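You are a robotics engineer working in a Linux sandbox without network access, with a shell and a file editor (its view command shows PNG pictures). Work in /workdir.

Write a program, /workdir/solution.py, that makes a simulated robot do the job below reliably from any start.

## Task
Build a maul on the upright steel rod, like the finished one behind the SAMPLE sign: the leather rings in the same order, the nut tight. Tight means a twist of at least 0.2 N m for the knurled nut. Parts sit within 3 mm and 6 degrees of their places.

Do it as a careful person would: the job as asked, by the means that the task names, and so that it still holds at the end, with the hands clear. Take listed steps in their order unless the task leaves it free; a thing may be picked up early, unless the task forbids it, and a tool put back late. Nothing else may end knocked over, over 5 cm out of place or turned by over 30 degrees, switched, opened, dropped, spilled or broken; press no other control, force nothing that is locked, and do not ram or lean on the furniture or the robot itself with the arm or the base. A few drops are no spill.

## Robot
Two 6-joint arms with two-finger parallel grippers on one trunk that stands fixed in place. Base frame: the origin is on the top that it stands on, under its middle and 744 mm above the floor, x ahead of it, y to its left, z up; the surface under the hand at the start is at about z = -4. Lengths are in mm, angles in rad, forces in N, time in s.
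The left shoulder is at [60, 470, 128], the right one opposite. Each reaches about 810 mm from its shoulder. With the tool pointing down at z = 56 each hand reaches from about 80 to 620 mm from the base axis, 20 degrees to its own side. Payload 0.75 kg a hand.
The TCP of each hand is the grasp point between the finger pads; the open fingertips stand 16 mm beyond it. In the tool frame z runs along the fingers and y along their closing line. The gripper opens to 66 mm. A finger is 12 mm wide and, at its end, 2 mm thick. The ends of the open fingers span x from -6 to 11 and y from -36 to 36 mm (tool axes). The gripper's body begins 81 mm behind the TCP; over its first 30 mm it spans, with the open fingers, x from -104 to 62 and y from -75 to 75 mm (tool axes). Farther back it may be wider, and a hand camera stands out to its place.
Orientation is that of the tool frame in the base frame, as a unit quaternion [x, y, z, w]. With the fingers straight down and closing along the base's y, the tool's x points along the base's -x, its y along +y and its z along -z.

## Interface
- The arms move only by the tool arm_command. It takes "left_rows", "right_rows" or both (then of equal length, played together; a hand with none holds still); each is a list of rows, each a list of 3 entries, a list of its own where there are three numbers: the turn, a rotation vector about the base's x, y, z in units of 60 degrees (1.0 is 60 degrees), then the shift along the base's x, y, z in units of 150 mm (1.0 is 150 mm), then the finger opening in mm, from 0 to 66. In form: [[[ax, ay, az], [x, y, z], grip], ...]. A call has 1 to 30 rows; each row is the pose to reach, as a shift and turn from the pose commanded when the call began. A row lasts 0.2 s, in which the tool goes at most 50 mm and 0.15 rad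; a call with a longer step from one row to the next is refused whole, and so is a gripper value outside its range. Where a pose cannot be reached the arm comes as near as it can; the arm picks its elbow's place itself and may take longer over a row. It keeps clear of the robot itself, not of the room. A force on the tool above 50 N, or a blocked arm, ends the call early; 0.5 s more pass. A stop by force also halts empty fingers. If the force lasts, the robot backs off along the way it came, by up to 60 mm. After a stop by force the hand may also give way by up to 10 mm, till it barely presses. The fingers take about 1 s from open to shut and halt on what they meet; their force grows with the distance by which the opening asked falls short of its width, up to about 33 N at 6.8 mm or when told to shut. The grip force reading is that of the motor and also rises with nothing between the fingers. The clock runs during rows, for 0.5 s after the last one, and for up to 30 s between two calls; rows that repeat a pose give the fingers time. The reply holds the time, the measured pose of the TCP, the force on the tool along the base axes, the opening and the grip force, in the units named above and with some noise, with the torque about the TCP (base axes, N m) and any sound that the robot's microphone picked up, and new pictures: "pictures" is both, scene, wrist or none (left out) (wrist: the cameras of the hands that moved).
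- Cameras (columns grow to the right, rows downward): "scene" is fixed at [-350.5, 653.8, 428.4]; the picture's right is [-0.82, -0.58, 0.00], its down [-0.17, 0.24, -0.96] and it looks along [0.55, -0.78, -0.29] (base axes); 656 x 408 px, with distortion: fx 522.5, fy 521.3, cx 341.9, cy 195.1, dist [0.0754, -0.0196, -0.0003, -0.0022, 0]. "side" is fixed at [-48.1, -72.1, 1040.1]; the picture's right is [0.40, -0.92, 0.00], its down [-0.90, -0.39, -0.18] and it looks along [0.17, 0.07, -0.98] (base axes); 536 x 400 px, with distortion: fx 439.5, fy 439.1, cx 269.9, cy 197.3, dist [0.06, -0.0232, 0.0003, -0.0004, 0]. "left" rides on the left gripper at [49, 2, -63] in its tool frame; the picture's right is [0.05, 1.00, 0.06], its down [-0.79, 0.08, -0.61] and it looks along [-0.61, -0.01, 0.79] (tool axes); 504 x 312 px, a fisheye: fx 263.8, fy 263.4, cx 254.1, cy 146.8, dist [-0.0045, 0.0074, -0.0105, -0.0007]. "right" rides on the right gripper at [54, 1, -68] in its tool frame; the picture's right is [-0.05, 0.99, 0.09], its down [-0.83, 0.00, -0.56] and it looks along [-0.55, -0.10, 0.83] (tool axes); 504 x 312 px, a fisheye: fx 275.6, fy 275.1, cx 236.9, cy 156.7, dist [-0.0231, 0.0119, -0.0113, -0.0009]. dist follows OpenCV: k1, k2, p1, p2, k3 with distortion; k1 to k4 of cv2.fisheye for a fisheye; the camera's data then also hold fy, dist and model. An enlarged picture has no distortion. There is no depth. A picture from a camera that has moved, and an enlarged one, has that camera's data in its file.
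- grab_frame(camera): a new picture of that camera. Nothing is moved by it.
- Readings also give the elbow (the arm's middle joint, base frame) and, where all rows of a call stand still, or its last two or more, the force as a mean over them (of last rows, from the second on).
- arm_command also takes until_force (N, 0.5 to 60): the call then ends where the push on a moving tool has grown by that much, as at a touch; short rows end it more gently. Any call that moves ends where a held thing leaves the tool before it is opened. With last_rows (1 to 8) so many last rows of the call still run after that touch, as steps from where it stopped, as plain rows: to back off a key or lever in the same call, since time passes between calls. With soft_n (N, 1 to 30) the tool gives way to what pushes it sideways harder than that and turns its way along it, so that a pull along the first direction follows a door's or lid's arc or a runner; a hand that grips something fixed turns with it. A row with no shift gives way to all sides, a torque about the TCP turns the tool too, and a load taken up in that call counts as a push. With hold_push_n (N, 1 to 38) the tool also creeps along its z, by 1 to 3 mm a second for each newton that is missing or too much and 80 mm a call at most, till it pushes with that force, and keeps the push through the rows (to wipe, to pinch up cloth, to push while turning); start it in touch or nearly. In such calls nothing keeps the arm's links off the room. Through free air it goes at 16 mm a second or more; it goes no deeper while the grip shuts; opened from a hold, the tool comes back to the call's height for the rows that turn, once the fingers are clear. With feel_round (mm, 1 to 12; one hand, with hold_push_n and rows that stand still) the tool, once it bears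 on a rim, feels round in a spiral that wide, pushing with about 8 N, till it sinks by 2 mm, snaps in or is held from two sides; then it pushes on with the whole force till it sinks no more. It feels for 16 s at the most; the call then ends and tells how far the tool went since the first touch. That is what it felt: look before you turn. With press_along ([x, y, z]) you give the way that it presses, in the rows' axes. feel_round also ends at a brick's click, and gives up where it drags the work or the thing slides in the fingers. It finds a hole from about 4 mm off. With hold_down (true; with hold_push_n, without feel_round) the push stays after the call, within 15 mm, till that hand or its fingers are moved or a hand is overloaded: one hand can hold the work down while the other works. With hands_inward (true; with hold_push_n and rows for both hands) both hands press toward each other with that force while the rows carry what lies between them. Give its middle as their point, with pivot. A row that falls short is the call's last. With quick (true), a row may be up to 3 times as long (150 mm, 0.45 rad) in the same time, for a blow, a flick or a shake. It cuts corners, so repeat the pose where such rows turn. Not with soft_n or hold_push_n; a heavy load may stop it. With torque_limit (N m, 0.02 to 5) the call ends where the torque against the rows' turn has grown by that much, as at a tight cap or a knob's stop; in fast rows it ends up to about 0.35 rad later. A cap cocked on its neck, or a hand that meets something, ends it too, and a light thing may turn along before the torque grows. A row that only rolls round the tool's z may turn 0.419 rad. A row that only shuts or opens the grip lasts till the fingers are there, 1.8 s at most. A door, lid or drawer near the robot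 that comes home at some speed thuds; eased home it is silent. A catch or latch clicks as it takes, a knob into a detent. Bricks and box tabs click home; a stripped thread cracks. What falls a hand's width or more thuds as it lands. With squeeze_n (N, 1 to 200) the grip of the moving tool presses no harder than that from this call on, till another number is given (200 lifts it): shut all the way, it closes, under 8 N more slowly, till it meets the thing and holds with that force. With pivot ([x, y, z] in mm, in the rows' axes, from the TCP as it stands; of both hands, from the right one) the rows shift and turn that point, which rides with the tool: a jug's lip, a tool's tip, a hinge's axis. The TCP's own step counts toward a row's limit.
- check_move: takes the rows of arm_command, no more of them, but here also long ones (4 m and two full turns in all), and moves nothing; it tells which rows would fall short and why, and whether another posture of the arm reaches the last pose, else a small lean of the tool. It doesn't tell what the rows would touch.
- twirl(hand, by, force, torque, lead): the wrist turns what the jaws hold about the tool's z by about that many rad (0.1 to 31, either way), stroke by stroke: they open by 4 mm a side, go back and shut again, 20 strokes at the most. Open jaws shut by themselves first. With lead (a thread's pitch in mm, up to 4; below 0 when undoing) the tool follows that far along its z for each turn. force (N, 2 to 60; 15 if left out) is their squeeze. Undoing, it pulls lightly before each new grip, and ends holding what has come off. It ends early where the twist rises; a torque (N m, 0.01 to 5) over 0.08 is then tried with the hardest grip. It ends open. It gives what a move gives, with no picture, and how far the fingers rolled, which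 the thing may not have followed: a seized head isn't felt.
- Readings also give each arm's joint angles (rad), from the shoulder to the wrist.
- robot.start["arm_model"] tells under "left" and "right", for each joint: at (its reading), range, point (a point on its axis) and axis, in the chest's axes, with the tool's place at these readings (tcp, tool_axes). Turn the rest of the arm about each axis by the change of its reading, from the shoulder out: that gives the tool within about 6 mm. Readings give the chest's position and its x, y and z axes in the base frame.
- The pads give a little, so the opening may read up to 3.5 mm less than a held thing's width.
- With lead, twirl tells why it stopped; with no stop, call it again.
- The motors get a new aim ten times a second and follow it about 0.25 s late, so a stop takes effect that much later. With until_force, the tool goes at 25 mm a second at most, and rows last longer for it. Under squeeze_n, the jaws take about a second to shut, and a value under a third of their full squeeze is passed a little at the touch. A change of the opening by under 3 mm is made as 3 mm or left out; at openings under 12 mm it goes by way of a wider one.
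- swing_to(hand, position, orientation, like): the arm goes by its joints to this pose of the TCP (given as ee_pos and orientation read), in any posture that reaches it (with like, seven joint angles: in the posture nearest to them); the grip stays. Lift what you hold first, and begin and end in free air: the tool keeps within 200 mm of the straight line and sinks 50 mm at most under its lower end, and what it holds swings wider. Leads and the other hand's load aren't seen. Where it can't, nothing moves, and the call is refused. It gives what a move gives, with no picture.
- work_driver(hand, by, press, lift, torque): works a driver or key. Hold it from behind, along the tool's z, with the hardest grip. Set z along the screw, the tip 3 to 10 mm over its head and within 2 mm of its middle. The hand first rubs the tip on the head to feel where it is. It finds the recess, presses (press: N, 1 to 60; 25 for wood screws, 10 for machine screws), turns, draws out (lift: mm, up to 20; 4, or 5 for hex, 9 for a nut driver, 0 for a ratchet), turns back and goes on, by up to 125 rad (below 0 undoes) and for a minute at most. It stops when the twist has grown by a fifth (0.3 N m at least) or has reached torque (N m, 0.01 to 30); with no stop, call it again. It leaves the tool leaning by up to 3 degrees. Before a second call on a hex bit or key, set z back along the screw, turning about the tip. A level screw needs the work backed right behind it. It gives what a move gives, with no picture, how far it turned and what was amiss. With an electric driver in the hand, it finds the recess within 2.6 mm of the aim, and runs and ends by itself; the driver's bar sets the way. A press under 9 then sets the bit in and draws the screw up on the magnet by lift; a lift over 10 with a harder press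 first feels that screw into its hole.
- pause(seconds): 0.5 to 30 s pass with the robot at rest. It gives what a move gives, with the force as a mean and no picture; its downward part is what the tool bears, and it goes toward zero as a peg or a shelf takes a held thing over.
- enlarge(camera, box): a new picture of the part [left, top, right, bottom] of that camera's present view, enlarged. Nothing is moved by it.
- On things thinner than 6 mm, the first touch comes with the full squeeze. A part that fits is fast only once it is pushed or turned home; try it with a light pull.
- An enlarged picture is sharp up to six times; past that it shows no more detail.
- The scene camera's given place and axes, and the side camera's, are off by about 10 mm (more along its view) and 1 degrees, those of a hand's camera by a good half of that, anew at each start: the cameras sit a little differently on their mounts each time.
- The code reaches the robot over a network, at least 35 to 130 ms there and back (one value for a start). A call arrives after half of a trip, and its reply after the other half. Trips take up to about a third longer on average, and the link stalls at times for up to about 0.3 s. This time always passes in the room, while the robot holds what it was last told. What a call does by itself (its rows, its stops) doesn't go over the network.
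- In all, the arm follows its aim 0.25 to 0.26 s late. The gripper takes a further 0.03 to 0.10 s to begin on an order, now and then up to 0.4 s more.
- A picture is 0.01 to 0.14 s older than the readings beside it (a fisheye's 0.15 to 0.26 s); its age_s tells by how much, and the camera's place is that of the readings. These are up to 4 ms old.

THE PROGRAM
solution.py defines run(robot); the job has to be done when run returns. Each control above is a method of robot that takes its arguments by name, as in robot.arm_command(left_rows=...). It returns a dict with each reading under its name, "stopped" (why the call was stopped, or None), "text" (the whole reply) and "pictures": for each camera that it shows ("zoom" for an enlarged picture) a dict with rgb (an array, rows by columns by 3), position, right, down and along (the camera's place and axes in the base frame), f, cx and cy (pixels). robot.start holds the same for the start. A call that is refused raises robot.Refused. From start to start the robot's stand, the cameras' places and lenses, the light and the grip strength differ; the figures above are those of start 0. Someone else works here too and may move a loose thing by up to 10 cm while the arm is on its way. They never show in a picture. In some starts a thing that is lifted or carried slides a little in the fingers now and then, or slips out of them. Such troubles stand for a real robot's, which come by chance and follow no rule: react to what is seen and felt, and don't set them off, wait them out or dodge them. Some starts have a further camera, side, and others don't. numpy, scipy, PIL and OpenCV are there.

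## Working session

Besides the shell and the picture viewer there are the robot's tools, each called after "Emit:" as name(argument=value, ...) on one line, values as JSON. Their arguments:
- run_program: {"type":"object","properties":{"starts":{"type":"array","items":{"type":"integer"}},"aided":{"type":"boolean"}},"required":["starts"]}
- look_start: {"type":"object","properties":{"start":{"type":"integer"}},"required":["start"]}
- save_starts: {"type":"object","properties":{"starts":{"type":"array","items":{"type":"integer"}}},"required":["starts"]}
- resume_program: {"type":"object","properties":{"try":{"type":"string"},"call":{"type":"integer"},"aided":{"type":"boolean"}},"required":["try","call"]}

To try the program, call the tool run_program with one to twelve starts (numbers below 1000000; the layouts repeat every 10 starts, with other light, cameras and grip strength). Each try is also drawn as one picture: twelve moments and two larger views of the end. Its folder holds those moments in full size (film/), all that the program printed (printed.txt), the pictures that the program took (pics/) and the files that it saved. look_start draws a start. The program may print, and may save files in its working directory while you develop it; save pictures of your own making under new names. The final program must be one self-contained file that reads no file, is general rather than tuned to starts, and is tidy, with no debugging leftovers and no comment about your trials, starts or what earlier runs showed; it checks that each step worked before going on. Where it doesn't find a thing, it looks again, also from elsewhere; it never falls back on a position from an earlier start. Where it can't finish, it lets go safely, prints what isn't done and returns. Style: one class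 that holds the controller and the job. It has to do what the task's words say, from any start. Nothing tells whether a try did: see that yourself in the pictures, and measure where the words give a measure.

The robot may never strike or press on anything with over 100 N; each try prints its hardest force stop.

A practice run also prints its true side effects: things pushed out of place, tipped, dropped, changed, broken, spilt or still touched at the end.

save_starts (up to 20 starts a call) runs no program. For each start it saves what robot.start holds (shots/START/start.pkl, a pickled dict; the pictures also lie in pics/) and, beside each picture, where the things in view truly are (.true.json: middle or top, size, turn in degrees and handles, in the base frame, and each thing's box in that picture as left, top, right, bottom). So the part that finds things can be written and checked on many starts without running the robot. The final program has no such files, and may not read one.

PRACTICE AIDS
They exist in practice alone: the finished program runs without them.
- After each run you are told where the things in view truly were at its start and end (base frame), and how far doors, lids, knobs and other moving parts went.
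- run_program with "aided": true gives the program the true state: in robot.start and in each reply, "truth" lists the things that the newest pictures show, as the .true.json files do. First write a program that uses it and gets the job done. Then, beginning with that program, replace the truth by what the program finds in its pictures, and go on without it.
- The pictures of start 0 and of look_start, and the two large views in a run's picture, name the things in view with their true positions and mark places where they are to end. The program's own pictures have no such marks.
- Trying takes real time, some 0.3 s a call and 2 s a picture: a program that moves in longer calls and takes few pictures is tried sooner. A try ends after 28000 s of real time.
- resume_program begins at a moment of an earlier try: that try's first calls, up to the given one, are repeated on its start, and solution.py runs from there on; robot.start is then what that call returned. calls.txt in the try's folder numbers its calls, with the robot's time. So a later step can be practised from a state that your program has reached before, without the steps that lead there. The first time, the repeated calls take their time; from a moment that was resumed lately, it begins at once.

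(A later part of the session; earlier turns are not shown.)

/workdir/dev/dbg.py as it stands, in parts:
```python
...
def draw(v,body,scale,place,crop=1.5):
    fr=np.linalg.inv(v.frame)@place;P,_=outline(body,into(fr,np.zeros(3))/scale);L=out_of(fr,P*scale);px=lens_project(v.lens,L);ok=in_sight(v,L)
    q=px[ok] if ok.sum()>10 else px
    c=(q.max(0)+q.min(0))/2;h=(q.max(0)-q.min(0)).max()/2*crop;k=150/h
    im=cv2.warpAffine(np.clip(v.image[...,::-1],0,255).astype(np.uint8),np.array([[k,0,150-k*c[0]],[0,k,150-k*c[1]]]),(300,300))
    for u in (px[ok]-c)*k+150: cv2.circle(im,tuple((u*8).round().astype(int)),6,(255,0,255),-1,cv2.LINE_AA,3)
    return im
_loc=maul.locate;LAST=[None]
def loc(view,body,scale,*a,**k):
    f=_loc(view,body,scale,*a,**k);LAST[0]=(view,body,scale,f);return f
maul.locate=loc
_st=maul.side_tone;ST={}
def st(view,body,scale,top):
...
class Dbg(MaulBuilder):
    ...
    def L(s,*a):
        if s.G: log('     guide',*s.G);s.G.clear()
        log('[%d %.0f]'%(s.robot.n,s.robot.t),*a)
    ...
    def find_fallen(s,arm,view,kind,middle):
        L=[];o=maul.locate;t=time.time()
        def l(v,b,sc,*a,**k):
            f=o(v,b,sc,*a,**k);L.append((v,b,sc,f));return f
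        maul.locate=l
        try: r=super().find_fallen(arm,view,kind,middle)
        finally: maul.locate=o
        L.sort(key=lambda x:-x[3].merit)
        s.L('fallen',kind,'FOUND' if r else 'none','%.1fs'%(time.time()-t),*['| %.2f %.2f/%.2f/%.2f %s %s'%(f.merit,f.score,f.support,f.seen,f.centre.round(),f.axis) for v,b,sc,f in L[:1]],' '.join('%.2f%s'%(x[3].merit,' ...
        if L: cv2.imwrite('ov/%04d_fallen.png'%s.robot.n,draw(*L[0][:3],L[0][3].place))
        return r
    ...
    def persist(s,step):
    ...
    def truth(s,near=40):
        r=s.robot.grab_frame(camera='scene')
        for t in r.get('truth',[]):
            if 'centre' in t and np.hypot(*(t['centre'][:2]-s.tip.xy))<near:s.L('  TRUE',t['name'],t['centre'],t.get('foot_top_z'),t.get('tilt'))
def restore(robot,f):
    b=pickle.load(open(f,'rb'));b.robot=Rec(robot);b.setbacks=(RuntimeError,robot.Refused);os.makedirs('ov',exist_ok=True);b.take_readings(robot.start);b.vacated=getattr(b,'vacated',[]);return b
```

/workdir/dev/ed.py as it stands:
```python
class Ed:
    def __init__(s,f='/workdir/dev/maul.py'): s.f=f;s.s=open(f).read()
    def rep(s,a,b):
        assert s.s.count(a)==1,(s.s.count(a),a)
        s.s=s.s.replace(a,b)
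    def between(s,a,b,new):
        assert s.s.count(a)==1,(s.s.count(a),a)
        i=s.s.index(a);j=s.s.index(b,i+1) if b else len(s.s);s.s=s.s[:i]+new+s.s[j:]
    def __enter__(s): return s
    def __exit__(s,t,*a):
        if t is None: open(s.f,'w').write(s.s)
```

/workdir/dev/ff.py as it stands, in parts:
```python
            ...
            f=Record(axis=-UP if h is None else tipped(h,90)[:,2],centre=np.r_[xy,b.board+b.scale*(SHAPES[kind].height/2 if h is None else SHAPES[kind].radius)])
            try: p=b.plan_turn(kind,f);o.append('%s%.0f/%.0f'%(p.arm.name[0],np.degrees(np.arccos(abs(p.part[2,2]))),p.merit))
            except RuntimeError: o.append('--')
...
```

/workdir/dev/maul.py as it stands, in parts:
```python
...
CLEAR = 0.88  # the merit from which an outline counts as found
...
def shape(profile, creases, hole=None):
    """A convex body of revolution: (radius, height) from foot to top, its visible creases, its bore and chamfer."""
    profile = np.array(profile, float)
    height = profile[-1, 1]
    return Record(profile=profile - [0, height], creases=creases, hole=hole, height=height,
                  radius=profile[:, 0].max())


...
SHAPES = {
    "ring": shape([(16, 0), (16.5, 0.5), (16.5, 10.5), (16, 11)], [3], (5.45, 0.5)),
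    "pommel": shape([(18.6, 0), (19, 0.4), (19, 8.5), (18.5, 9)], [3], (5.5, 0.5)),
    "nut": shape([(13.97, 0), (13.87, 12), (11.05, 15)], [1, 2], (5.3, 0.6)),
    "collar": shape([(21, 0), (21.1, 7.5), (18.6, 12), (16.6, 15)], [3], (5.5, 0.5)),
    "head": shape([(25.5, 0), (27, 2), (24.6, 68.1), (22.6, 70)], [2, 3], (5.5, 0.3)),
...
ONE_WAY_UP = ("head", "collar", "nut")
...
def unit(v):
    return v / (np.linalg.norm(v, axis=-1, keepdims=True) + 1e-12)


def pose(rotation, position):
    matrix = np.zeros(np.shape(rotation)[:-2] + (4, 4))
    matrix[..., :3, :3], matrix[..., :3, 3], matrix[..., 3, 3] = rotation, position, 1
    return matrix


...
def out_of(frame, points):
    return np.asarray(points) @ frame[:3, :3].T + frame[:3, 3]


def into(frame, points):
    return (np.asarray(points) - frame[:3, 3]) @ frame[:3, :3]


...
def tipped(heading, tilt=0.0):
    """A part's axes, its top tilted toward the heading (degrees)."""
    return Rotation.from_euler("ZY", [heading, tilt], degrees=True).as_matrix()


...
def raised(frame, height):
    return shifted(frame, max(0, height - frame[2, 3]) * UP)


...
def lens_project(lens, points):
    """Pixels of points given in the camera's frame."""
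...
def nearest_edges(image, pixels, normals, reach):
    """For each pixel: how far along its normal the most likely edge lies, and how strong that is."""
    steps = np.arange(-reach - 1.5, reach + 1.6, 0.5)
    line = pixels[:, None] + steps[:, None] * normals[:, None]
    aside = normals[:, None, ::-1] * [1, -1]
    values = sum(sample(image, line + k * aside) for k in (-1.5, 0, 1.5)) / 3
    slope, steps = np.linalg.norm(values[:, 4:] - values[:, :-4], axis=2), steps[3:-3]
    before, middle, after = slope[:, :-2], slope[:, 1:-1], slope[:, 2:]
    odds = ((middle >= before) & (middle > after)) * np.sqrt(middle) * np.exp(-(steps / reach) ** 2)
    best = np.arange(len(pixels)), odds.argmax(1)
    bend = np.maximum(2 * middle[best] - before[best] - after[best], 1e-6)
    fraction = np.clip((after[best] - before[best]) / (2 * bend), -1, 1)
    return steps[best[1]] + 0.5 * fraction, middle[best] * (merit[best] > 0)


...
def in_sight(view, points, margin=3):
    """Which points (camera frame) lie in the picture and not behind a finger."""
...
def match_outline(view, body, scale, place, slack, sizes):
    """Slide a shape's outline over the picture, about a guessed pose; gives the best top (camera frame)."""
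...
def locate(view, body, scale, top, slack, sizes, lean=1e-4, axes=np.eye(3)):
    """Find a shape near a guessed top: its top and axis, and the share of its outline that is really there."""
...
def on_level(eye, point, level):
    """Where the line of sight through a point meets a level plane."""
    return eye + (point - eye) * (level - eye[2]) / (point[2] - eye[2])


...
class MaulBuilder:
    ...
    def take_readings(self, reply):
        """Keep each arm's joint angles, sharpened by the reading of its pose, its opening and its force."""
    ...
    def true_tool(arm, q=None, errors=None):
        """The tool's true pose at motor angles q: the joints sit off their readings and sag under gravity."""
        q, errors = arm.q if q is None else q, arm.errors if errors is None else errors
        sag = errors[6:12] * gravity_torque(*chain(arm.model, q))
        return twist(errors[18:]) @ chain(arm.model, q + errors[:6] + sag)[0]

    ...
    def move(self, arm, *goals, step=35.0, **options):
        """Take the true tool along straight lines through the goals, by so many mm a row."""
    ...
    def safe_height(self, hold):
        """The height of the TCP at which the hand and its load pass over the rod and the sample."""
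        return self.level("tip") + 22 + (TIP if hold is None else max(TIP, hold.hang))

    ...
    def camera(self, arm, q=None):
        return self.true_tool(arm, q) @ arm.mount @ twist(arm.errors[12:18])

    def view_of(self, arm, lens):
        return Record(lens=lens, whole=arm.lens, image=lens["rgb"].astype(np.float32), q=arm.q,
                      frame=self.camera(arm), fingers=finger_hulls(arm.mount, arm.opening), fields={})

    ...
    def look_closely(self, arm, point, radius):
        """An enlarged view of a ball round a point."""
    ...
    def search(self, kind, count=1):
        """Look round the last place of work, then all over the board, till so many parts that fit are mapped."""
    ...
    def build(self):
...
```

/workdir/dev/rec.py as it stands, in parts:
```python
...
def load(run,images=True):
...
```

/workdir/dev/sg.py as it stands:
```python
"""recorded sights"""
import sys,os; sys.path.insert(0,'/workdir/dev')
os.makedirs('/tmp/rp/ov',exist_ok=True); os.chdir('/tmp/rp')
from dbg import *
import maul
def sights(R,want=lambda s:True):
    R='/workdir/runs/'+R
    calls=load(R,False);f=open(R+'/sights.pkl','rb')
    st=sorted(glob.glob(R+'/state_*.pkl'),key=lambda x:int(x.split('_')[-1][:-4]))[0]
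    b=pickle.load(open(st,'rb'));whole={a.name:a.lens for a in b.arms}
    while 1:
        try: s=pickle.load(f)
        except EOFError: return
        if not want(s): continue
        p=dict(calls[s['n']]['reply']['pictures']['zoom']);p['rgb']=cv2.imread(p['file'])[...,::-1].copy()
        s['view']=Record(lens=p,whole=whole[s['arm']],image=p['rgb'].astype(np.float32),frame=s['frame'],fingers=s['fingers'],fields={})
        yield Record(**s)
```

View /tmp/m.png

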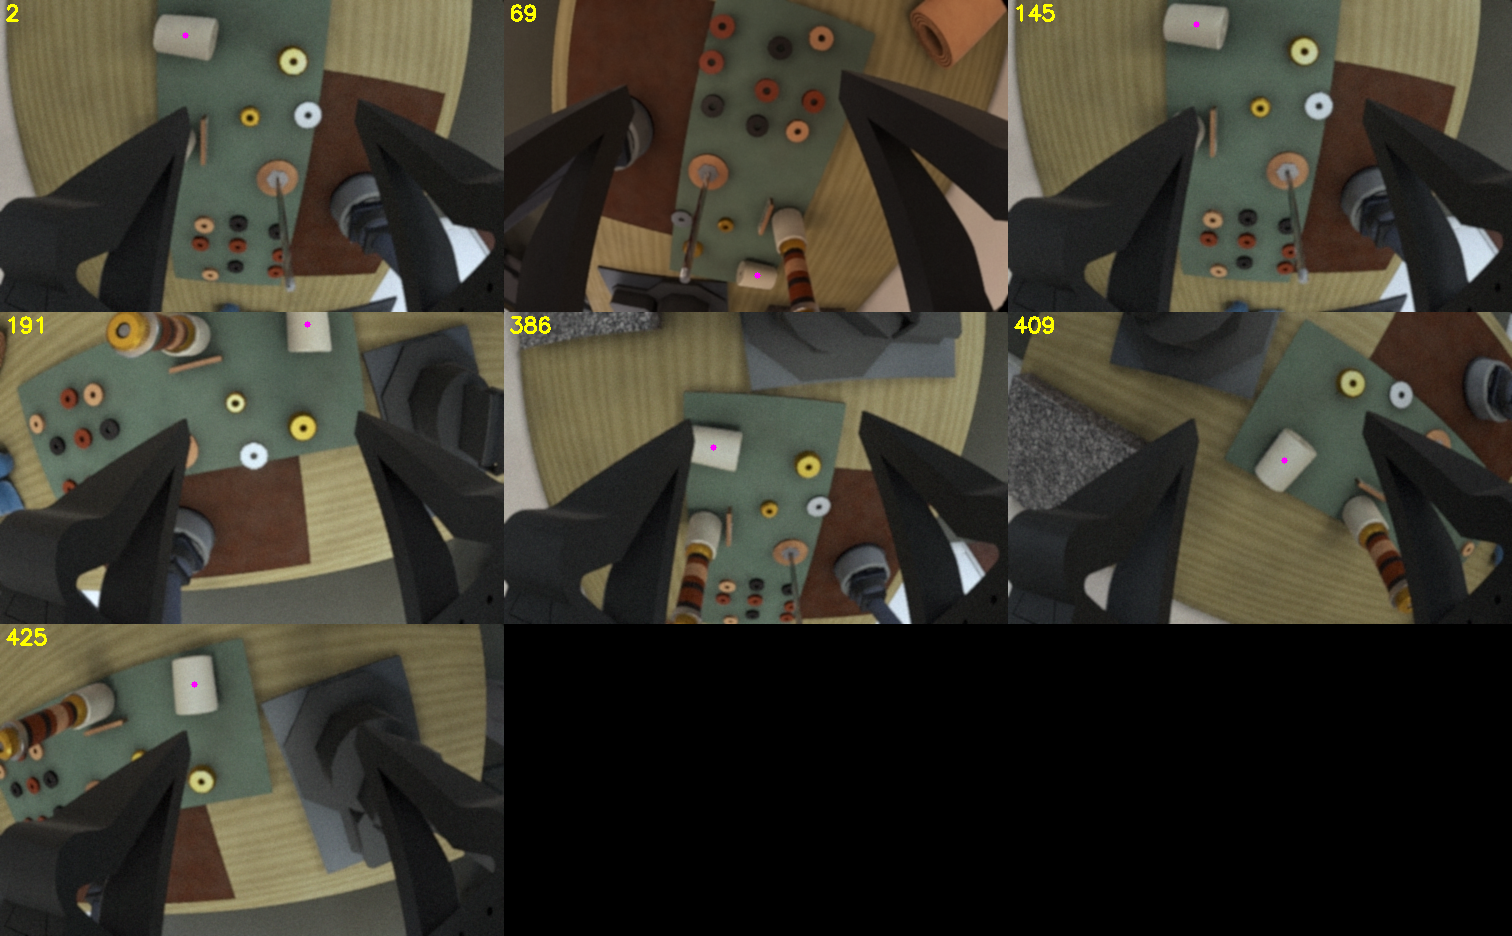

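```bash
cd /workdir; sed -i 's/middle\[best\] \* (merit\[best\] > 0)/middle[best] * (odds[best] > 0)/' dev/maul.py; cat > /tmp/t5.py <<'E'
import sys; sys.path.insert(0,'/workdir/dev')
from sg import *
R='/workdir/runs/023_start106'
b=pickle.load(open(R+'/state_0.pkl','rb'));calls=load(R,False)
def img(p): p=dict(p);p['rgb']=cv2.imread(p['file'])[...,::-1].copy();return p
body=SHAPES['head'];radius,height=b.scale*body.radius,b.scale*body.height
C=np.array([224.5,-301,b.board+radius]);ims=[]
import re
N=[int(x) for x in re.findall(r'\[(\d+) \d+\] fallen',open(R+'/dbg.txt').read())]
rng=np.random.default_rng(0)
for c in calls[:900]:
    MaulBuilder.take_readings(b,c['reply'])
    if c['name']=='enlarge' and any(0<=n-c['n']<5 for n in N):
        arm=b.arms[c['args']['camera']=='right'];p=c['reply']['pictures']['zoom']
        fr=b.camera(arm);px=lens_project(p,into(fr,C))
        if into(fr,C)[2]<0: continue
        v=b.view_of(arm,img(p))
        if np.linalg.norm(px-np.array(v.image.shape[1::-1])/2)>0.17*v.image.shape[0]: continue
        out=[]
        for h in (-30,-22.5,-15,-7.5,150,157.5,165,172.5):
            axes=tipped(h,90);top=C+np.r_[rng.normal(0,2,2),0]+axes[:,2]*height/2
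            f=locate(v,body,b.scale,top,8,[1],lean=0.1,axes=axes)
            h2=np.degrees(np.arctan2(*f.axis[1::-1]));axes=tipped(h2,90)
            g=locate(v,body,b.scale,on_level(fr[:3,3],f.top,C[2]),3,[1],lean=0.1,axes=axes)
            out.append('%.2f/%.2f>%.2f/%.2f(%.0f,%.0f)'%(f.score,f.support,g.score,g.support,np.degrees(np.arctan2(*g.axis[1::-1])),g.top[2]-C[2]))
        print(c['n'],'seen %.2f'%g.seen,*out)
E
python3 /tmp/t5.py
```

```text
22 seen 1.00 0.37/0.42>0.36/0.39(-30,2) 0.55/0.82>0.60/0.82(-20,-2) 0.47/0.41>0.52/0.83(-20,-2) 0.34/0.45>0.34/0.36(-9,1) 0.38/0.34>0.38/0.43(152,6) 0.50/0.47>0.50/0.45(159,-0) 0.47/0.51>0.47/0.47(165,-1) 0.34/0.43>0.36/0.37(171,4)
24 seen 1.00 0.37/0.44>0.36/0.45(-29,2) 0.55/0.85>0.61/0.85(-20,-2) 0.49/0.48>0.57/0.86(-20,-2) 0.35/0.46>0.36/0.34(-10,-1) 0.37/0.36>0.39/0.42(153,5) 0.51/0.49>0.49/0.48(156,-0) 0.47/0.47>0.47/0.46(165,2) 0.35/0.34>0.34/0.42(172,0)
25 seen 1.00 0.38/0.41>0.36/0.39(-29,1) 0.55/0.83>0.61/0.84(-19,-2) 0.48/0.42>0.55/0.83(-19,-2) 0.35/0.36>0.34/0.34(-9,3) 0.36/0.41>0.39/0.42(152,7) 0.50/0.48>0.49/0.44(156,1) 0.46/0.49>0.47/0.49(165,3) 0.34/0.35>0.34/0.33(171,4)
39 seen 0.76 0.18/0.39>0.20/0.40(-29,5) 0.28/0.79>0.30/0.77(-20,-1) 0.25/0.78>0.30/0.78(-20,-1) 0.18/0.34>0.18/0.46(-5,-0) 0.20/0.38>0.24/0.42(156,-0) 0.28/0.55>0.29/0.52(160,18) 0.27/0.51>0.28/0.59(163,11) 0.19/0.38>0.19/0.41(174,-2)
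405 seen 0.86 0.23/0.47>0.23/0.49(-32,8) 0.42/0.97>0.41/0.97(-20,-1) 0.35/0.62>0.35/0.62(-19,3) 0.26/0.38>0.26/0.40(-6,5) 0.31/0.40>0.30/0.45(151,2) 0.42/0.53>0.43/0.47(157,1) 0.31/0.49>0.34/0.50(162,-3) 0.25/0.36>0.26/0.34(173,1)
406 seen 0.82 0.23/0.54>0.25/0.51(-26,-9) 0.39/1.00>0.40/1.00(-20,-1) 0.31/0.46>0.33/0.40(-16,0) 0.24/0.33>0.25/0.41(-7,5) 0.30/0.62>0.36/0.53(153,0) 0.44/0.62>0.44/0.62(157,-2) 0.41/0.55>0.35/0.46(164,-9) 0.24/0.37>0.26/0.44(170,3)
422 seen 1.00 0.37/0.50>0.38/0.47(-29,4) 0.55/0.89>0.58/0.89(-20,-1) 0.43/0.89>0.58/0.89(-20,-1) 0.34/0.49>0.34/0.45(-8,-3) 0.38/0.50>0.44/0.48(155,6) 0.49/0.56>0.48/0.55(160,-4) 0.42/0.56>0.43/0.45(164,-3) 0.34/0.45>0.33/0.50(172,3)
423 seen 1.00 0.37/0.46>0.38/0.49(-29,3) 0.54/0.87>0.58/0.87(-20,-1) 0.43/0.88>0.58/0.88(-20,-1) 0.34/0.47>0.36/0.48(-11,2) 0.37/0.46>0.43/0.44(154,4) 0.48/0.50>0.47/0.52(160,-4) 0.42/0.55>0.43/0.48(164,-2) 0.33/0.48>0.34/0.44(172,3)
439 seen 1.00 0.38/0.32>0.41/0.33(-27,2) 0.59/0.99>0.65/0.99(-20,-2) 0.48/0.99>0.65/0.99(-20,-2) 0.34/0.39>0.37/0.39(-10,1) 0.38/0.37>0.40/0.36(153,1) 0.54/0.48>0.57/0.59(157,3) 0.54/0.60>0.53/0.60(165,2) 0.37/0.40>0.38/0.27(171,1)
441 seen 1.00 0.38/0.36>0.42/0.41(-28,-0) 0.62/0.99>0.65/0.99(-20,-2) 0.48/0.99>0.65/0.99(-20,-2) 0.35/0.46>0.36/0.39(-9,0) 0.37/0.37>0.37/0.32(151,4) 0.59/0.59>0.57/0.58(157,3) 0.52/0.64>0.52/0.61(165,2) 0.37/0.33>0.39/0.33(170,1)
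465 seen 1.00 0.37/0.43>0.37/0.46(-28,-0) 0.54/0.87>0.60/0.87(-20,-2) 0.47/0.79>0.60/0.87(-20,-2) 0.34/0.36>0.38/0.38(-10,2) 0.36/0.37>0.38/0.36(152,6) 0.49/0.52>0.49/0.44(156,3) 0.46/0.53>0.47/0.53(165,4) 0.34/0.42>0.36/0.38(171,3)
467 seen 1.00 0.38/0.45>0.35/0.43(-29,2) 0.53/0.82>0.60/0.83(-20,-2) 0.46/0.65>0.59/0.83(-20,-2) 0.34/0.35>0.35/0.38(-8,1) 0.36/0.39>0.37/0.38(151,6) 0.51/0.46>0.50/0.40(156,2) 0.45/0.43>0.47/0.53(165,-2) 0.33/0.38>0.34/0.38(171,1)
468 seen 1.00 0.36/0.39>0.36/0.38(-30,-2) 0.54/0.81>0.60/0.81(-20,-2) 0.46/0.53>0.58/0.81(-20,-2) 0.35/0.39>0.36/0.44(-9,0) 0.37/0.38>0.37/0.38(151,8) 0.50/0.46>0.50/0.51(159,3) 0.45/0.49>0.47/0.54(165,3) 0.33/0.35>0.33/0.34(172,1)
469 seen 1.00 0.38/0.38>0.34/0.46(-31,1) 0.56/0.79>0.60/0.80(-20,-2) 0.48/0.70>0.60/0.79(-20,-2) 0.35/0.31>0.35/0.45(-9,2) 0.37/0.41>0.39/0.45(153,7) 0.50/0.48>0.49/0.51(156,3) 0.45/0.44>0.48/0.49(165,-1) 0.34/0.39>0.35/0.40(172,4)
486 seen 0.80 0.22/0.42>0.20/0.51(-29,-2) 0.33/0.76>0.35/0.76(-19,-2) 0.29/0.76>0.35/0.77(-19,-2) 0.17/0.44>0.17/0.39(-9,-5) 0.22/0.43>0.25/0.45(153,5) 0.33/0.56>0.32/0.55(157,8) 0.30/0.44>0.33/0.44(162,11) 0.21/0.44>0.21/0.43(172,9)
758 seen 0.78 0.30/0.41>0.31/0.46(-30,-4) 0.35/0.97>0.39/0.97(-19,-3) 0.33/0.48>0.37/0.74(-19,-3) 0.21/0.41>0.23/0.44(-8,9) 0.35/0.42>0.36/0.40(151,-5) 0.45/0.57>0.46/0.57(158,-5) 0.38/0.45>0.40/0.48(163,-2) 0.26/0.51>0.29/0.42(170,-2)
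762 seen 0.78 0.31/0.42>0.32/0.42(-29,-9) 0.37/0.94>0.39/0.93(-19,-2) 0.33/0.47>0.37/0.53(-19,-6) 0.21/0.47>0.23/0.39(-9,4) 0.35/0.39>0.37/0.39(152,-5) 0.44/0.51>0.45/0.50(157,-3) 0.38/0.47>0.41/0.52(163,-1) 0.26/0.47>0.28/0.40(169,-2)
851 seen 0.88 0.29/0.49>0.31/0.49(-25,3) 0.50/0.99>0.57/0.99(-20,-1) 0.47/0.48>0.43/0.66(-19,-0) 0.36/0.50>0.35/0.45(-9,-4) 0.32/0.51>0.35/0.53(153,0) 0.48/0.50>0.48/0.59(158,4) 0.44/0.54>0.43/0.53(164,1) 0.29/0.46>0.31/0.43(171,5)
853 seen 0.90 0.29/0.42>0.31/0.54(-26,1) 0.50/0.97>0.57/0.97(-20,-1) 0.45/0.49>0.45/0.63(-20,-4) 0.35/0.36>0.34/0.33(-8,-3) 0.33/0.51>0.37/0.52(153,-3) 0.48/0.43>0.48/0.46(157,3) 0.44/0.41>0.49/0.52(161,1) 0.27/0.36>0.31/0.42(170,0)
868 seen 1.00 0.36/0.51>0.38/0.50(-28,0) 0.53/0.88>0.58/0.88(-20,-2) 0.42/0.88>0.58/0.88(-20,-2) 0.33/0.47>0.34/0.45(-7,-0) 0.37/0.50>0.43/0.45(154,5) 0.48/0.57>0.47/0.56(160,-5) 0.40/0.58>0.42/0.56(164,3) 0.33/0.48>0.33/0.41(173,2)
869 seen 1.00 0.37/0.45>0.38/0.49(-28,4) 0.53/0.87>0.58/0.87(-20,-1) 0.42/0.85>0.58/0.87(-20,-1) 0.33/0.49>0.35/0.47(-8,2) 0.38/0.43>0.42/0.46(153,7) 0.48/0.51>0.47/0.55(160,-4) 0.41/0.46>0.43/0.51(164,-2) 0.33/0.46>0.33/0.44(172,1)
886 seen 1.00 0.37/0.34>0.39/0.34(-28,-4) 0.59/0.99>0.64/0.99(-19,-2) 0.48/0.99>0.64/0.98(-19,-2) 0.36/0.30>0.36/0.38(-9,3) 0.37/0.36>0.38/0.39(151,1) 0.59/0.60>0.57/0.58(157,4) 0.53/0.60>0.52/0.58(165,2) 0.36/0.38>0.37/0.39(172,-1)
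888 seen 1.00 0.38/0.37>0.41/0.37(-27,2) 0.59/0.99>0.65/0.99(-20,-2) 0.49/0.99>0.65/0.99(-20,-2) 0.34/0.35>0.39/0.44(-10,4) 0.37/0.31>0.39/0.37(151,2) 0.59/0.61>0.57/0.62(157,3) 0.52/0.60>0.52/0.61(165,2) 0.38/0.40>0.39/0.32(172,-0)
```

```bash
cd /workdir/dev && python3 - <<'E'
from ed import Ed
with Ed() as e:
    e.between('''    def find_fallen(self''','''    def search(self''','''    def find_fallen(self, arm, view, kind, middle):
        """The pose of a part that lies on its side or upside down near a place; None if there is none."""
        body, eye, trials, options = SHAPES[kind], view.frame[:3, 3], [], []
        radius, height = self.scale * body.radius, self.scale * body.height
        taken = np.array([self.sample, *(thing.xy for thing in self.things)])
        attitudes = [(heading, 90) for heading in range(0, 180, 15)] + [(0, 180)] * (kind in ONE_WAY_UP)
        for step, (heading, tilt) in product(np.mgrid[-120:121:60, -120:121:60].reshape(2, -1).T, attitudes):
            axes, centre = tipped(heading, tilt), np.r_[middle + step, self.board + (radius, height / 2)[tilt > 90]]
            if in_sight(view, into(view.frame, centre), 12):
                top, score = match_outline(view, body, self.scale, centred(axes, centre, height), 32, [1])
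                centre = on_level(eye, out_of(view.frame, top) - axes[:, 2] * height / 2, centre[2])
                if np.linalg.norm(taken - centre[:2], axis=1).min() > 20:
                    trials.append(Record(merit=score, centre=centre, heading=heading, tilt=tilt))
        for trial in sorted(trials, key=merit)[-5:]:
            view = self.look_closely(arm, trial.centre, 65)
            for turn, flip in product(range(-9, 10, 3) if trial.tilt == 90 else [0], (0, 180)):
                axes = tipped(trial.heading + turn, trial.tilt + flip)
                found = locate(view, body, self.scale, trial.centre + axes[:, 2] * height / 2, 8, [1], 0.1, axes)
                found.fallen, found.centre = axes[2, 2] < 0.5, found.top - found.axis * height / 2
                found.merit -= abs(found.axis[2] - axes[2, 2]) + abs(found.centre[2] - trial.centre[2]) / 100
                if found.seen > 0.7 and found.support > 0.7 and found.merit > CLEAR:
                    options.append(found)
        best = max(options, key=merit, default=None)
        return best if best and best.fallen else None

''')
    e.rep('''def shifted(frame, shift):''','''def centred(axes, centre, height):
    """The pose of a part's top, from that of its middle."""
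    return pose(axes, centre + axes[:, 2] * height / 2)


def shifted(frame, shift):''')
    e.rep('''            axes = tipped(handy + turn, tilt)
            place = pose(axes, centre + axes[:, 2] * hold.height / 2)
''','''            place = centred(tipped(handy + turn, tilt), centre, hold.height)
''')
E
cat > /workdir/solution.py <<'E'
import sys; sys.path.insert(0,'/workdir/dev')
from dbg import *
def run(robot):
    b=restore(robot,'/workdir/runs/022_start106/state_279.pkl')
    b.vacated=[np.array([161.65,-284.74])]
    maul.SEARCH_STEPS=[];maul.TRIES=2
    b.persist(b.add_part);b.truth(400)
E
```

```text
(no output)
```

Emit:
resume_program(try="022_start106", call=279)

```text
start 106: the simulator could not run this start; take another
```

```bash
cd /workdir; ls runs | tail -3; ls -la runs/024* 2>/dev/null; python3 -c "
import sys; sys.path.insert(0,'dev'); import dbg; print('ok')"
```

```text
022_start118
023_start106
024_start106
total 996
drwxr-xr-x  5 agent agent   4096 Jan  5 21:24 .
drwxr-xr-x 55 agent agent   4096 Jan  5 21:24 ..
drwxr-xr-x  2 agent agent   4096 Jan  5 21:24 .link
-rw-r--r--  1 agent agent  15645 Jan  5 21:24 calls.pkl
-rw-r--r--  1 agent agent     41 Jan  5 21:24 dbg.txt
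drwxr-xr-x  2 agent agent   4096 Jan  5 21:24 ov
drwxr-xr-x  2 agent agent   4096 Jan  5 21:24 pics
-rw-r--r--  1 agent agent      0 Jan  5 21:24 printed.txt
-rw-r--r--  1 agent agent    264 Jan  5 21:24 solution.py
-rw-r--r--  1 agent agent 974246 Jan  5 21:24 state_0.pkl
ok
```

Emit:
resume_program(try="022_start106", call=279)

```text
start 106: the program ran to its end; ended at 281 s after 106 calls; force stops 0; side effects: none; picture: runs/025_start106/film.png
truly, at the start (base frame, mm): maul head middle [165.0, -283.0, 34.0], turned -171.0 degrees; brass collar middle [102.0, -245.0, 7.0], turned 158.0 degrees; black leather ring middle [236.0, 123.0, 5.0], turned 98.0 degrees; tan leather ring middle [160.0, 148.0, 5.0], turned 144.0 degrees; undyed leather ring middle [291.0, 141.0, 5.0], turned 23.0 degrees; undyed leather ring middle [271.0, 6.0, 5.0], turned 12.0 degrees; tan leather ring middle [222.0, 63.0, 5.0], turned 152.0 degrees; black leather ring middle [213.0, 11.0, 5.0], turned -135.0 degrees; tan leather ring middle [290.0, 52.0, 5.0], turned -95.0 degrees; tan leather ring middle [147.0, 100.0, 5.0], turned -61.0 degrees; black leather ring middle [149.0, 38.0, 5.0], turned 167.0 degrees; steel pommel middle [89.0, -168.0, 4.0], turned -87.0 degrees; knurled nut middle [168.0, -175.0, 7.0], turned -172.0 degrees; finished maul middle [274.0, -159.0, 106.0], turned -102.0 degrees; maul rod middle [140.0, -70.0, 105.0], turned -102.0 degrees; blue flannel middle [273.0, 353.0, 11.0], its own corners [[318.0, 335.0, -9.0], [253.0, 278.0, -1.0], [171.0, 323.0, -7.0], [303.0, 447.0, -9.0]], 23% lying open
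truly, at the end (base frame, mm): maul head middle [140.0, -69.0, 42.0], turned -130.0 degrees; brass collar middle [102.0, -245.0, 7.0], turned 158.0 degrees; black leather ring middle [236.0, 123.0, 5.0], turned 98.0 degrees; tan leather ring middle [160.0, 148.0, 5.0], turned 144.0 degrees; undyed leather ring middle [291.0, 141.0, 5.0], turned 23.0 degrees; undyed leather ring middle [271.0, 6.0, 5.0], turned 12.0 degrees; tan leather ring middle [222.0, 63.0, 5.0], turned 152.0 degrees; black leather ring middle [213.0, 11.0, 5.0], turned -135.0 degrees; tan leather ring middle [289.0, 52.0, 5.0], turned -95.0 degrees; tan leather ring middle [147.0, 100.0, 5.0], turned -61.0 degrees; black leather ring middle [149.0, 38.0, 5.0], turned 167.0 degrees; steel pommel middle [89.0, -168.0, 4.0], turned -87.0 degrees; knurled nut middle [168.0, -175.0, 7.0], turned -172.0 degrees; maul rod middle [140.0, -70.0, 105.0], turned -102.0 degrees; maul job board middle [207.0, -84.0, 6.0], turned -102.0 degrees; finished maul middle [274.0, -159.0, 106.0], turned -102.0 degrees
Setback: the head is no longer where it was.
```

```bash
cd /workdir; cut -c1-260 runs/025_start106/dbg.txt; python3 dev/mont.py 6 250 runs/025_start106/ov/*.png
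```

```text
[0 184] STEP add_part 0 attempt 0 real 150
[20 186] scan right r1.07 r1.05 p0.95 r1.09 n1.16 r1.06 c1.17 r1.07 r1.05 r1.08 s1.08 things 13
[25 186] fallen head FOUND 6.3s | 0.97 0.59/0.85/1.00 [ 224. -301.   24.] [ 0.94 -0.33 -0.04] 0.97+ 0.96+ 0.95+ 0.85+ 0.80+ 0.71- 0.71- 0.70- 0.69+ 0.69- 0.68- 0.67- 0.67+ 0.66- 0.64+ 0.63+ 0.62+ 0.61- 0.61- 0.60+ 0.59- 0.57- 0.56+ 0.54- 0.54- 0.53+ 0.52+ 0.52
[25 186] plan_turn right lean 50 merit 9.8 to [ 161.65 -284.74   66.86] [0. 0. 1.]
[27 198]  sight pick head OK d [ 10.98 -12.63  19.2 ] sup 0.55 seen 0.84 score 0.47 tilt 86.6
[27 198] SETBACK RuntimeError('the head is no longer where it was') ['f', 'add_part', 'search', 'turn_up', 'pick']
[27 198] STEP add_part 0 attempt 1 real 184
[47 203] scan right r1.07 r1.06 p0.96 r1.13 r1.12 c1.21 n1.16 r1.07 r1.09 r1.07 s1.10 things 13
[52 203] fallen head FOUND 6.0s | 0.97 0.60/0.83/1.00 [ 224. -301.   23.] [ 0.94 -0.34 -0.04] 0.97+ 0.96+ 0.96+ 0.86+ 0.75- 0.72- 0.72- 0.72- 0.71- 0.70+ 0.68- 0.63+ 0.63- 0.62+ 0.61- 0.61+ 0.60- 0.59+ 0.57+ 0.57- 0.56+ 0.55+ 0.54+ 0.54- 0.54- 0.50+ 0.49- 0.49
[52 203] plan_turn right lean 50 merit 9.8 to [ 161.65 -284.74   66.86] [0. 0. 1.]
[54 215]  sight pick head OK d [11.67 -7.39 17.36] sup 0.60 seen 0.82 score 0.46 tilt 89.1
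[55 217]  settle 1 [0.32 0.55 0.13] F [-0.1  0.3  2.7]
[56 217]  sight pick head OK d [-1.76 -1.77 10.84] sup 0.87 seen 0.64 score 0.30 tilt 91.9
[57 218]  settle 1 [ 0.27 -0.27  0.39] F [0.8 0.1 1.9]
[58 218]  sight pick head OK d [-1.43 -2.8   9.81] sup 0.78 seen 0.62 score 0.28 tilt 92.1
[61 222]  sight measure_hold head OK d [0.61 0.03 0.23] sup 1.00 seen 0.56 score 0.32 tilt 92.2
[61 222]  hold [-11.27   0.23   0.4 ] change deg [ 0.19  2.22 -0.22] mm [-0.3   0.23 -0.52] open 48.0 w 49.2
[79 239] scan right h1.14 p0.95 n1.17 c1.23 things 14
[79 239] plan 0 head [ 163.5  -288.76] ('right', 60, 79, 'lean 30 merit 19.8') 0.5s
[81 246]  sight pick head OK d [-4.32 -9.27  4.79] sup 0.49 seen 0.80 score 0.30 tilt 2.1
[82 248]  settle 1 [-0.28  0.52 -0.49] F [ 0.1 -0.7  1.8]
[83 248]  sight pick head OK d [-5.6  -6.53  5.25] sup 0.62 seen 0.79 score 0.29 tilt 2.8
[84 249]  settle 1 [0.43 0.18 0.14] F [ 0.7 -0.9  2.4]
[85 249]  sight pick head OK d [-5.84 -6.17  3.75] sup 0.64 seen 0.77 score 0.26 tilt 1.5
[88 252]  sight measure_hold head OK d [-0.29 -0.51  0.03] sup 0.98 seen 0.73 score 0.40 tilt 0.6
[88 252]  hold [-5.96 -0.01 -0.31] change deg [-0.32  0.14  0.19] mm [ 0.49 -0.01 -0.31] open 48.0 w 49.2
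[90 256]  sight measure_hold head OK d [-0.03  0.02 -0.07] sup 1.00 seen 0.73 score 0.35 tilt 0.4
[90 256]  hold [-5.93  0.03 -0.24] change deg [-0.01  0.1   0.  ] mm [0.03 0.03 0.07] open 48.0 w 49.2
     guide 12:(0.0 0.2 -1.2|-1) 7:(0.2 -0.2 -0.5|-0) 4:(0.3 -1.2 -0.2|-1) 4:(0.2 -0.5 0.6|-0) -8:(-0.2 0.2 -0.7|-1) -29:(0.3 -0.1 1.1|0) -51:(-0.8 -0.0 0.0|0) -72:(-0.6 0.4 0.4|0) -94:(0.1 -0.0 -0.1|0) -115:(0.7 0.8 0.7|0) -137:(-0.1 -0.5 -0.1|-0) -158:(-0.2 0
[105 281]  sight check_seat head OK d [-0.28  0.81  0.1 ] sup 0.90 seen 0.77 score 0.33 tilt 0.0
```

View /tmp/m.png

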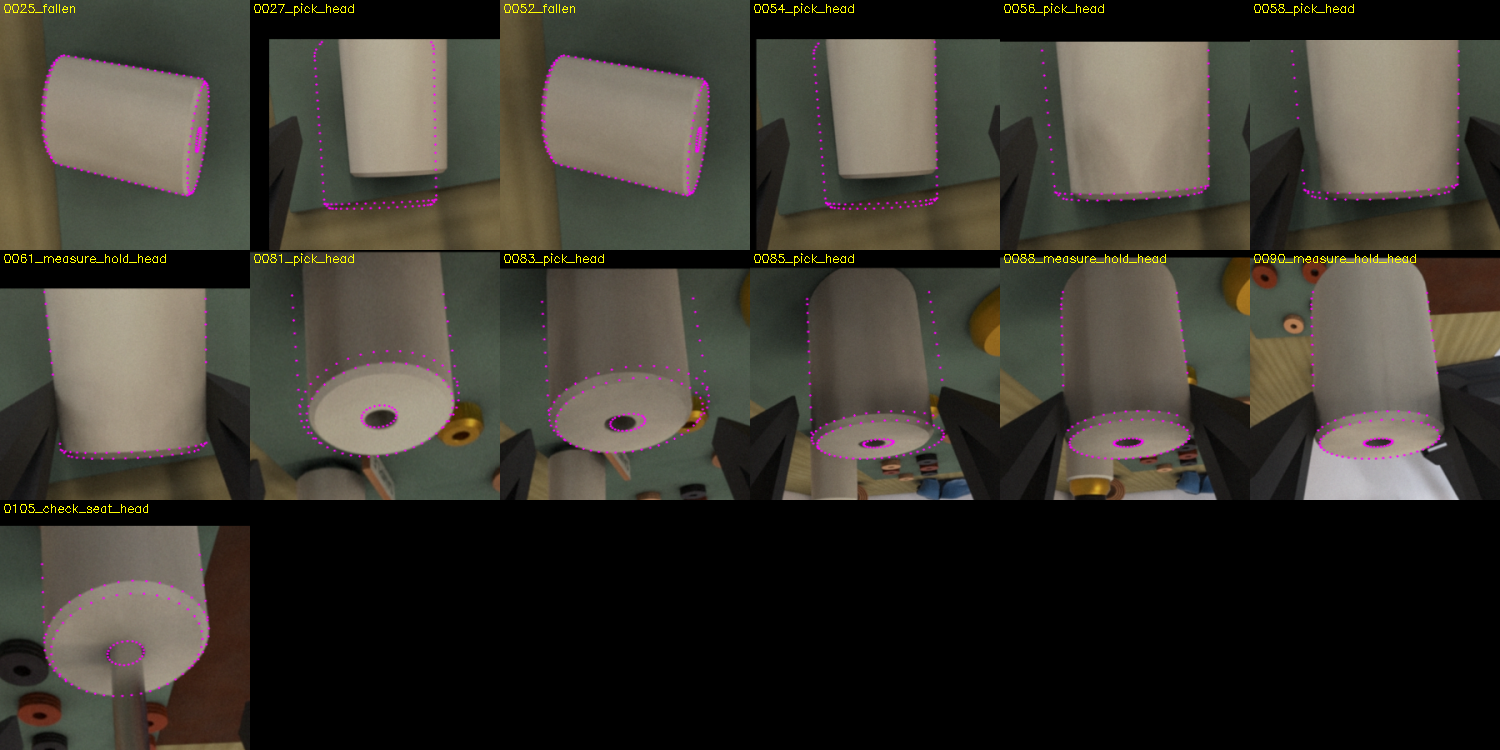

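```bash
cd /workdir; python3 - <<'E'
import sys; sys.path.insert(0,'dev')
from ed import Ed
with Ed('/workdir/dev/dbg.py') as e:
    e.rep("f=_loc(view,body,scale,*a,**k);LAST[0]=(view,body,scale,f);return f","""f=_loc(view,body,scale,*a,**k)
    if LAST[0] is None or LAST[0][0] is not view or f.merit>LAST[0][3].merit: LAST[0]=(view,body,scale,f)
    return f""")
    e.rep("for x in L))","for x in L[:8]))")
E
cat > /tmp/t1.py <<'E'
import sys; sys.path.insert(0,'/workdir/dev')
from sg import *
ims=[]
for s in sights('025_start106',lambda s:s['n']<60):
    k=dict(s.k);sizes=k.pop('sizes');B=SHAPES[s.kind]
    F=[locate(s.view,B,s.scale,s.top,s.slack,[z],**k) for z in sizes]
    print(s.n,*['\n  %s %.2f %.2f %s'%(f.top-s.top,f.score,f.support,f.axis) for f in F])
    ims.append(draw(s.view,B,s.scale,max(F,key=merit).place))
cv2.imwrite('/tmp/m.png',np.hstack(ims[:4]))
E
python3 /tmp/t1.py
```

```text
27 
  [  2.78   4.58 -22.32] 0.60 0.69 [ 0.94 -0.34 -0.04] 
  [  2.27  -0.22 -10.39] 0.57 0.67 [ 0.95 -0.33  0.01] 
  [ 2.53  0.58 -0.81] 0.58 0.65 [ 0.94 -0.33  0.01] 
  [ 2.51  0.56 -0.83] 0.56 0.63 [ 0.94 -0.33  0.01] 
  [ 10.7  -10.29   5.86] 0.47 0.52 [ 0.94 -0.35 -0.01] 
  [13.47 -1.33 11.47] 0.47 0.57 [ 0.94 -0.33 -0.04] 
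  [ 10.98 -12.63  19.2 ] 0.47 0.55 [ 0.94 -0.34  0.06]
54 
  [  3.64   4.28 -19.9 ] 0.60 0.63 [ 0.94 -0.34  0.01] 
  [ 2.28  0.37 -8.64] 0.57 0.64 [ 0.95 -0.32  0.01] 
  [ 2.34  0.6  -0.53] 0.58 0.66 [ 0.94 -0.34  0.  ] 
  [ 2.36  0.65 -0.5 ] 0.57 0.68 [ 0.94 -0.33  0.  ] 
  [ 2.35  0.62 -0.56] 0.48 0.70 [ 0.94 -0.34  0.  ] 
  [13.56 -1.18 11.85] 0.47 0.57 [ 0.94 -0.33 -0.04] 
  [11.67 -7.39 17.36] 0.46 0.60 [ 0.94 -0.34  0.02]
56 
  [ -0.48  -0.45 -13.06] 0.47 0.74 [ 0.94 -0.33 -0.05] 
  [ -0.48  -0.1  -10.61] 0.44 0.72 [ 0.94 -0.33 -0.05] 
  [-0.29  1.16 -1.49] 0.45 0.98 [ 0.94 -0.33 -0.04] 
  [-0.3   1.15 -1.47] 0.45 0.98 [ 0.94 -0.33 -0.04] 
  [-0.3   1.16 -1.48] 0.36 1.00 [ 0.94 -0.33 -0.04] 
  [-0.18  2.62  7.66] 0.32 0.79 [ 0.94 -0.33 -0.04] 
  [-1.76 -1.77 10.84] 0.30 0.87 [ 0.94 -0.34 -0.03]
58 
  [  2.18   4.12 -13.3 ] 0.51 0.67 [ 0.94 -0.33 -0.06] 
  [  1.67   3.33 -10.44] 0.46 0.67 [ 0.94 -0.32 -0.07] 
  [ 0.27  0.24 -0.11] 0.45 0.95 [ 0.94 -0.33 -0.04] 
  [ 0.27  0.24 -0.1 ] 0.43 0.97 [ 0.94 -0.33 -0.04] 
  [ 0.27  0.23 -0.1 ] 0.37 0.97 [ 0.94 -0.33 -0.04] 
  [-0.99 -2.18  7.88] 0.31 0.82 [ 0.94 -0.34 -0.03] 
  [-1.43 -2.8   9.81] 0.28 0.78 [ 0.94 -0.34 -0.04]
```

View /tmp/m.png

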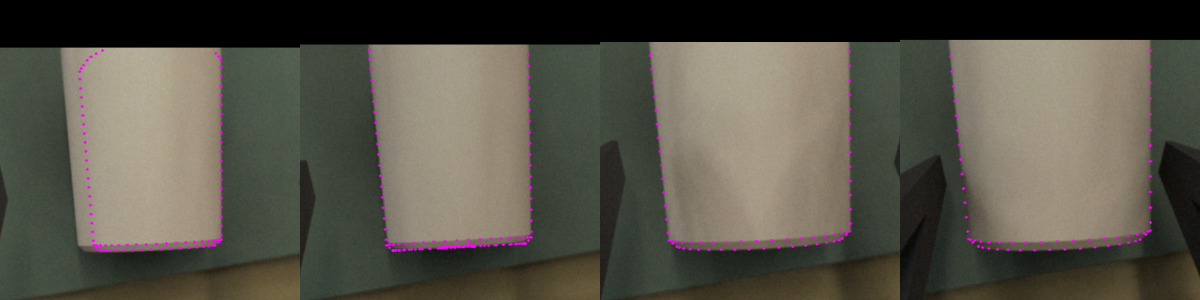

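```bash
cd /workdir/dev && python3 - <<'E'
from ed import Ed
with Ed() as e:
    e.rep('''        found = max((locate(view, body, self.scale, top, slack, [size], **options) for size in sizes), key=merit)
''','''        fits = [locate(view, body, self.scale, top, slack, [size], **options) for size in sizes]
        found = max(fits, key=lambda fit: fit.merit - np.linalg.norm(fit.top - top) / 250)
''')
E
sed -i 's/p=b.plan_turn(kind,f)/p=MaulBuilder.plan_turn(b,kind,f)/' ff.py; cd /workdir; timeout 560 python3 dev/ff.py
```

```text
100 head r50/13 r70/3 r74/12 r70/-3 r66/12 r50/13 r74/11 r50/13 r58/12 r50/13 r50/13 r50/13 r50/12 1.3s
100 collar r50/9 r50/4 r90/3 -- r90/3 r50/9 r42/2 r50/9 r50/9 -- r50/9 r50/9 r42/7 1.2s
100 nut r70/3 r70/3 r70/3 r70/3 -- r90/3 r50/9 r50/3 r90/-1 r90/-5 r50/9 r50/9 r50/8 0.8s
106 head r58/10 r66/10 r70/3 r66/10 r50/10 r42/11 r42/11 r70/3 r74/10 r42/11 r42/11 r42/11 r50/9 1.1s
106 collar r50/6 r50/6 r90/3 r90/3 r50/6 r50/6 r50/6 r50/6 r90/3 -- r90/3 r50/6 -- 1.1s
106 nut r70/-10 r90/-4 -- r90/-1 -- -- -- r50/8 r50/9 r90/-1 r50/9 -- r50/8 0.6s
107 head r74/14 r74/14 r70/1 r90/2 r74/13 r58/14 r58/14 r58/14 r74/10 r58/14 r58/14 r58/14 r42/13 1.2s
107 collar r50/9 r50/9 r90/3 r90/3 r90/3 r50/3 r50/9 r50/9 r50/9 r42/7 r50/9 r50/9 r50/8 1.3s
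107 nut r90/3 r70/-0 r90/3 r90/3 -- r90/3 r90/3 r50/9 r50/9 r50/9 r50/9 r50/9 r50/8 1.0s
108 head r58/10 r70/3 r74/7 r70/1 -- r42/10 r74/7 r66/9 -- r70/3 r42/10 r42/10 r50/9 1.0s
108 collar r90/3 r90/3 r90/3 r90/3 r50/6 r50/6 r50/6 r50/4 -- -- r90/3 r50/6 r50/4 1.0s
108 nut r90/1 -- r90/1 -- -- -- r50/8 r50/8 r50/8 -- -- r50/7 -- 0.7s
```

```bash
cd /workdir; cat > dev/dropper.py <<'E'
"""lets go of parts in travel, to exercise the recovery"""
from dbg import *
class Dropper(Dbg):
    done=set();which=(0,1,2,5,8,11,12)
    def aim(s,arm):
        if s.built in s.which and s.built not in s.done:
            s.done.add(s.built)
            here=raised(s.true_tool(arm),s.safe_height(arm.hold));s.move(arm,here)
            d=np.r_[s.tip.xy-here[:2,3],0]
            arm.grip=arm.hold.opening
            try: s.move(arm,shifted(here,unit(d)*40),step=14)
            except RuntimeError: pass
            s.robot.pause(seconds=2)
            for t in s.robot.grab_frame(camera=arm.name).get('truth',[]):
                if 'centre' in t and arm.hold.kind in t['name']: s.L('  TRUE',{k:v for k,v in t.items() if k in('name','centre','tilt','size')})
            raise RuntimeError('dropped on purpose')
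        return super().aim(arm)
E
cat > solution.py <<'E'
import sys; sys.path.insert(0,'/workdir/dev')
from dropper import *
def run(robot): Dropper(robot).build()
E
python3 - <<'E'
import json,glob
f=glob.glob('/workdir/shots/0/**/*.true.json',recursive=True)[0];d=json.load(open(f));print(str(d)[:900])
E
```

```text
{'time_s': 0.0, 'things': [{'name': 'maul head', 'centre': [141.0, -193.0, 42.0], 'size': [57.0, 57.0, 74.0], 'yaw': 124.0, 'tilt': 0, 'foot_top_z': [5.0, 79.0], 'box': [329, 206, 359, 234]}, {'name': 'brass collar', 'centre': [56.0, -152.0, 13.0], 'size': [44.0, 44.0, 16.0], 'yaw': -1.0, 'tilt': 0, 'foot_top_z': [5.0, 21.0], 'box': [303, 238, 322, 258]}, {'name': 'black leather ring', 'centre': [208.0, 119.0, 11.0], 'size': [35.0, 35.0, 12.0], 'yaw': -89.0, 'tilt': 0, 'foot_top_z': [5.0, 17.0], 'box': [225, 137, 240, 152]}, {'name': 'tan leather ring', 'centre': [281.0, 106.0, 11.0], 'size': [35.0, 35.0, 12.0], 'yaw': 172.0, 'tilt': 0, 'foot_top_z': [5.0, 17.0], 'box': [242, 112, 257, 128]}, {'name': 'undyed leather ring', 'centre': [307.0, 233.0, 11.0], 'size': [35.0, 35.0, 12.0], 'yaw': -13.0, 'tilt': 0, 'foot_top_z': [5.0, 17.0], 'box': [199, 84, 213, 99]}, {'name': 'undyed leather r
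```

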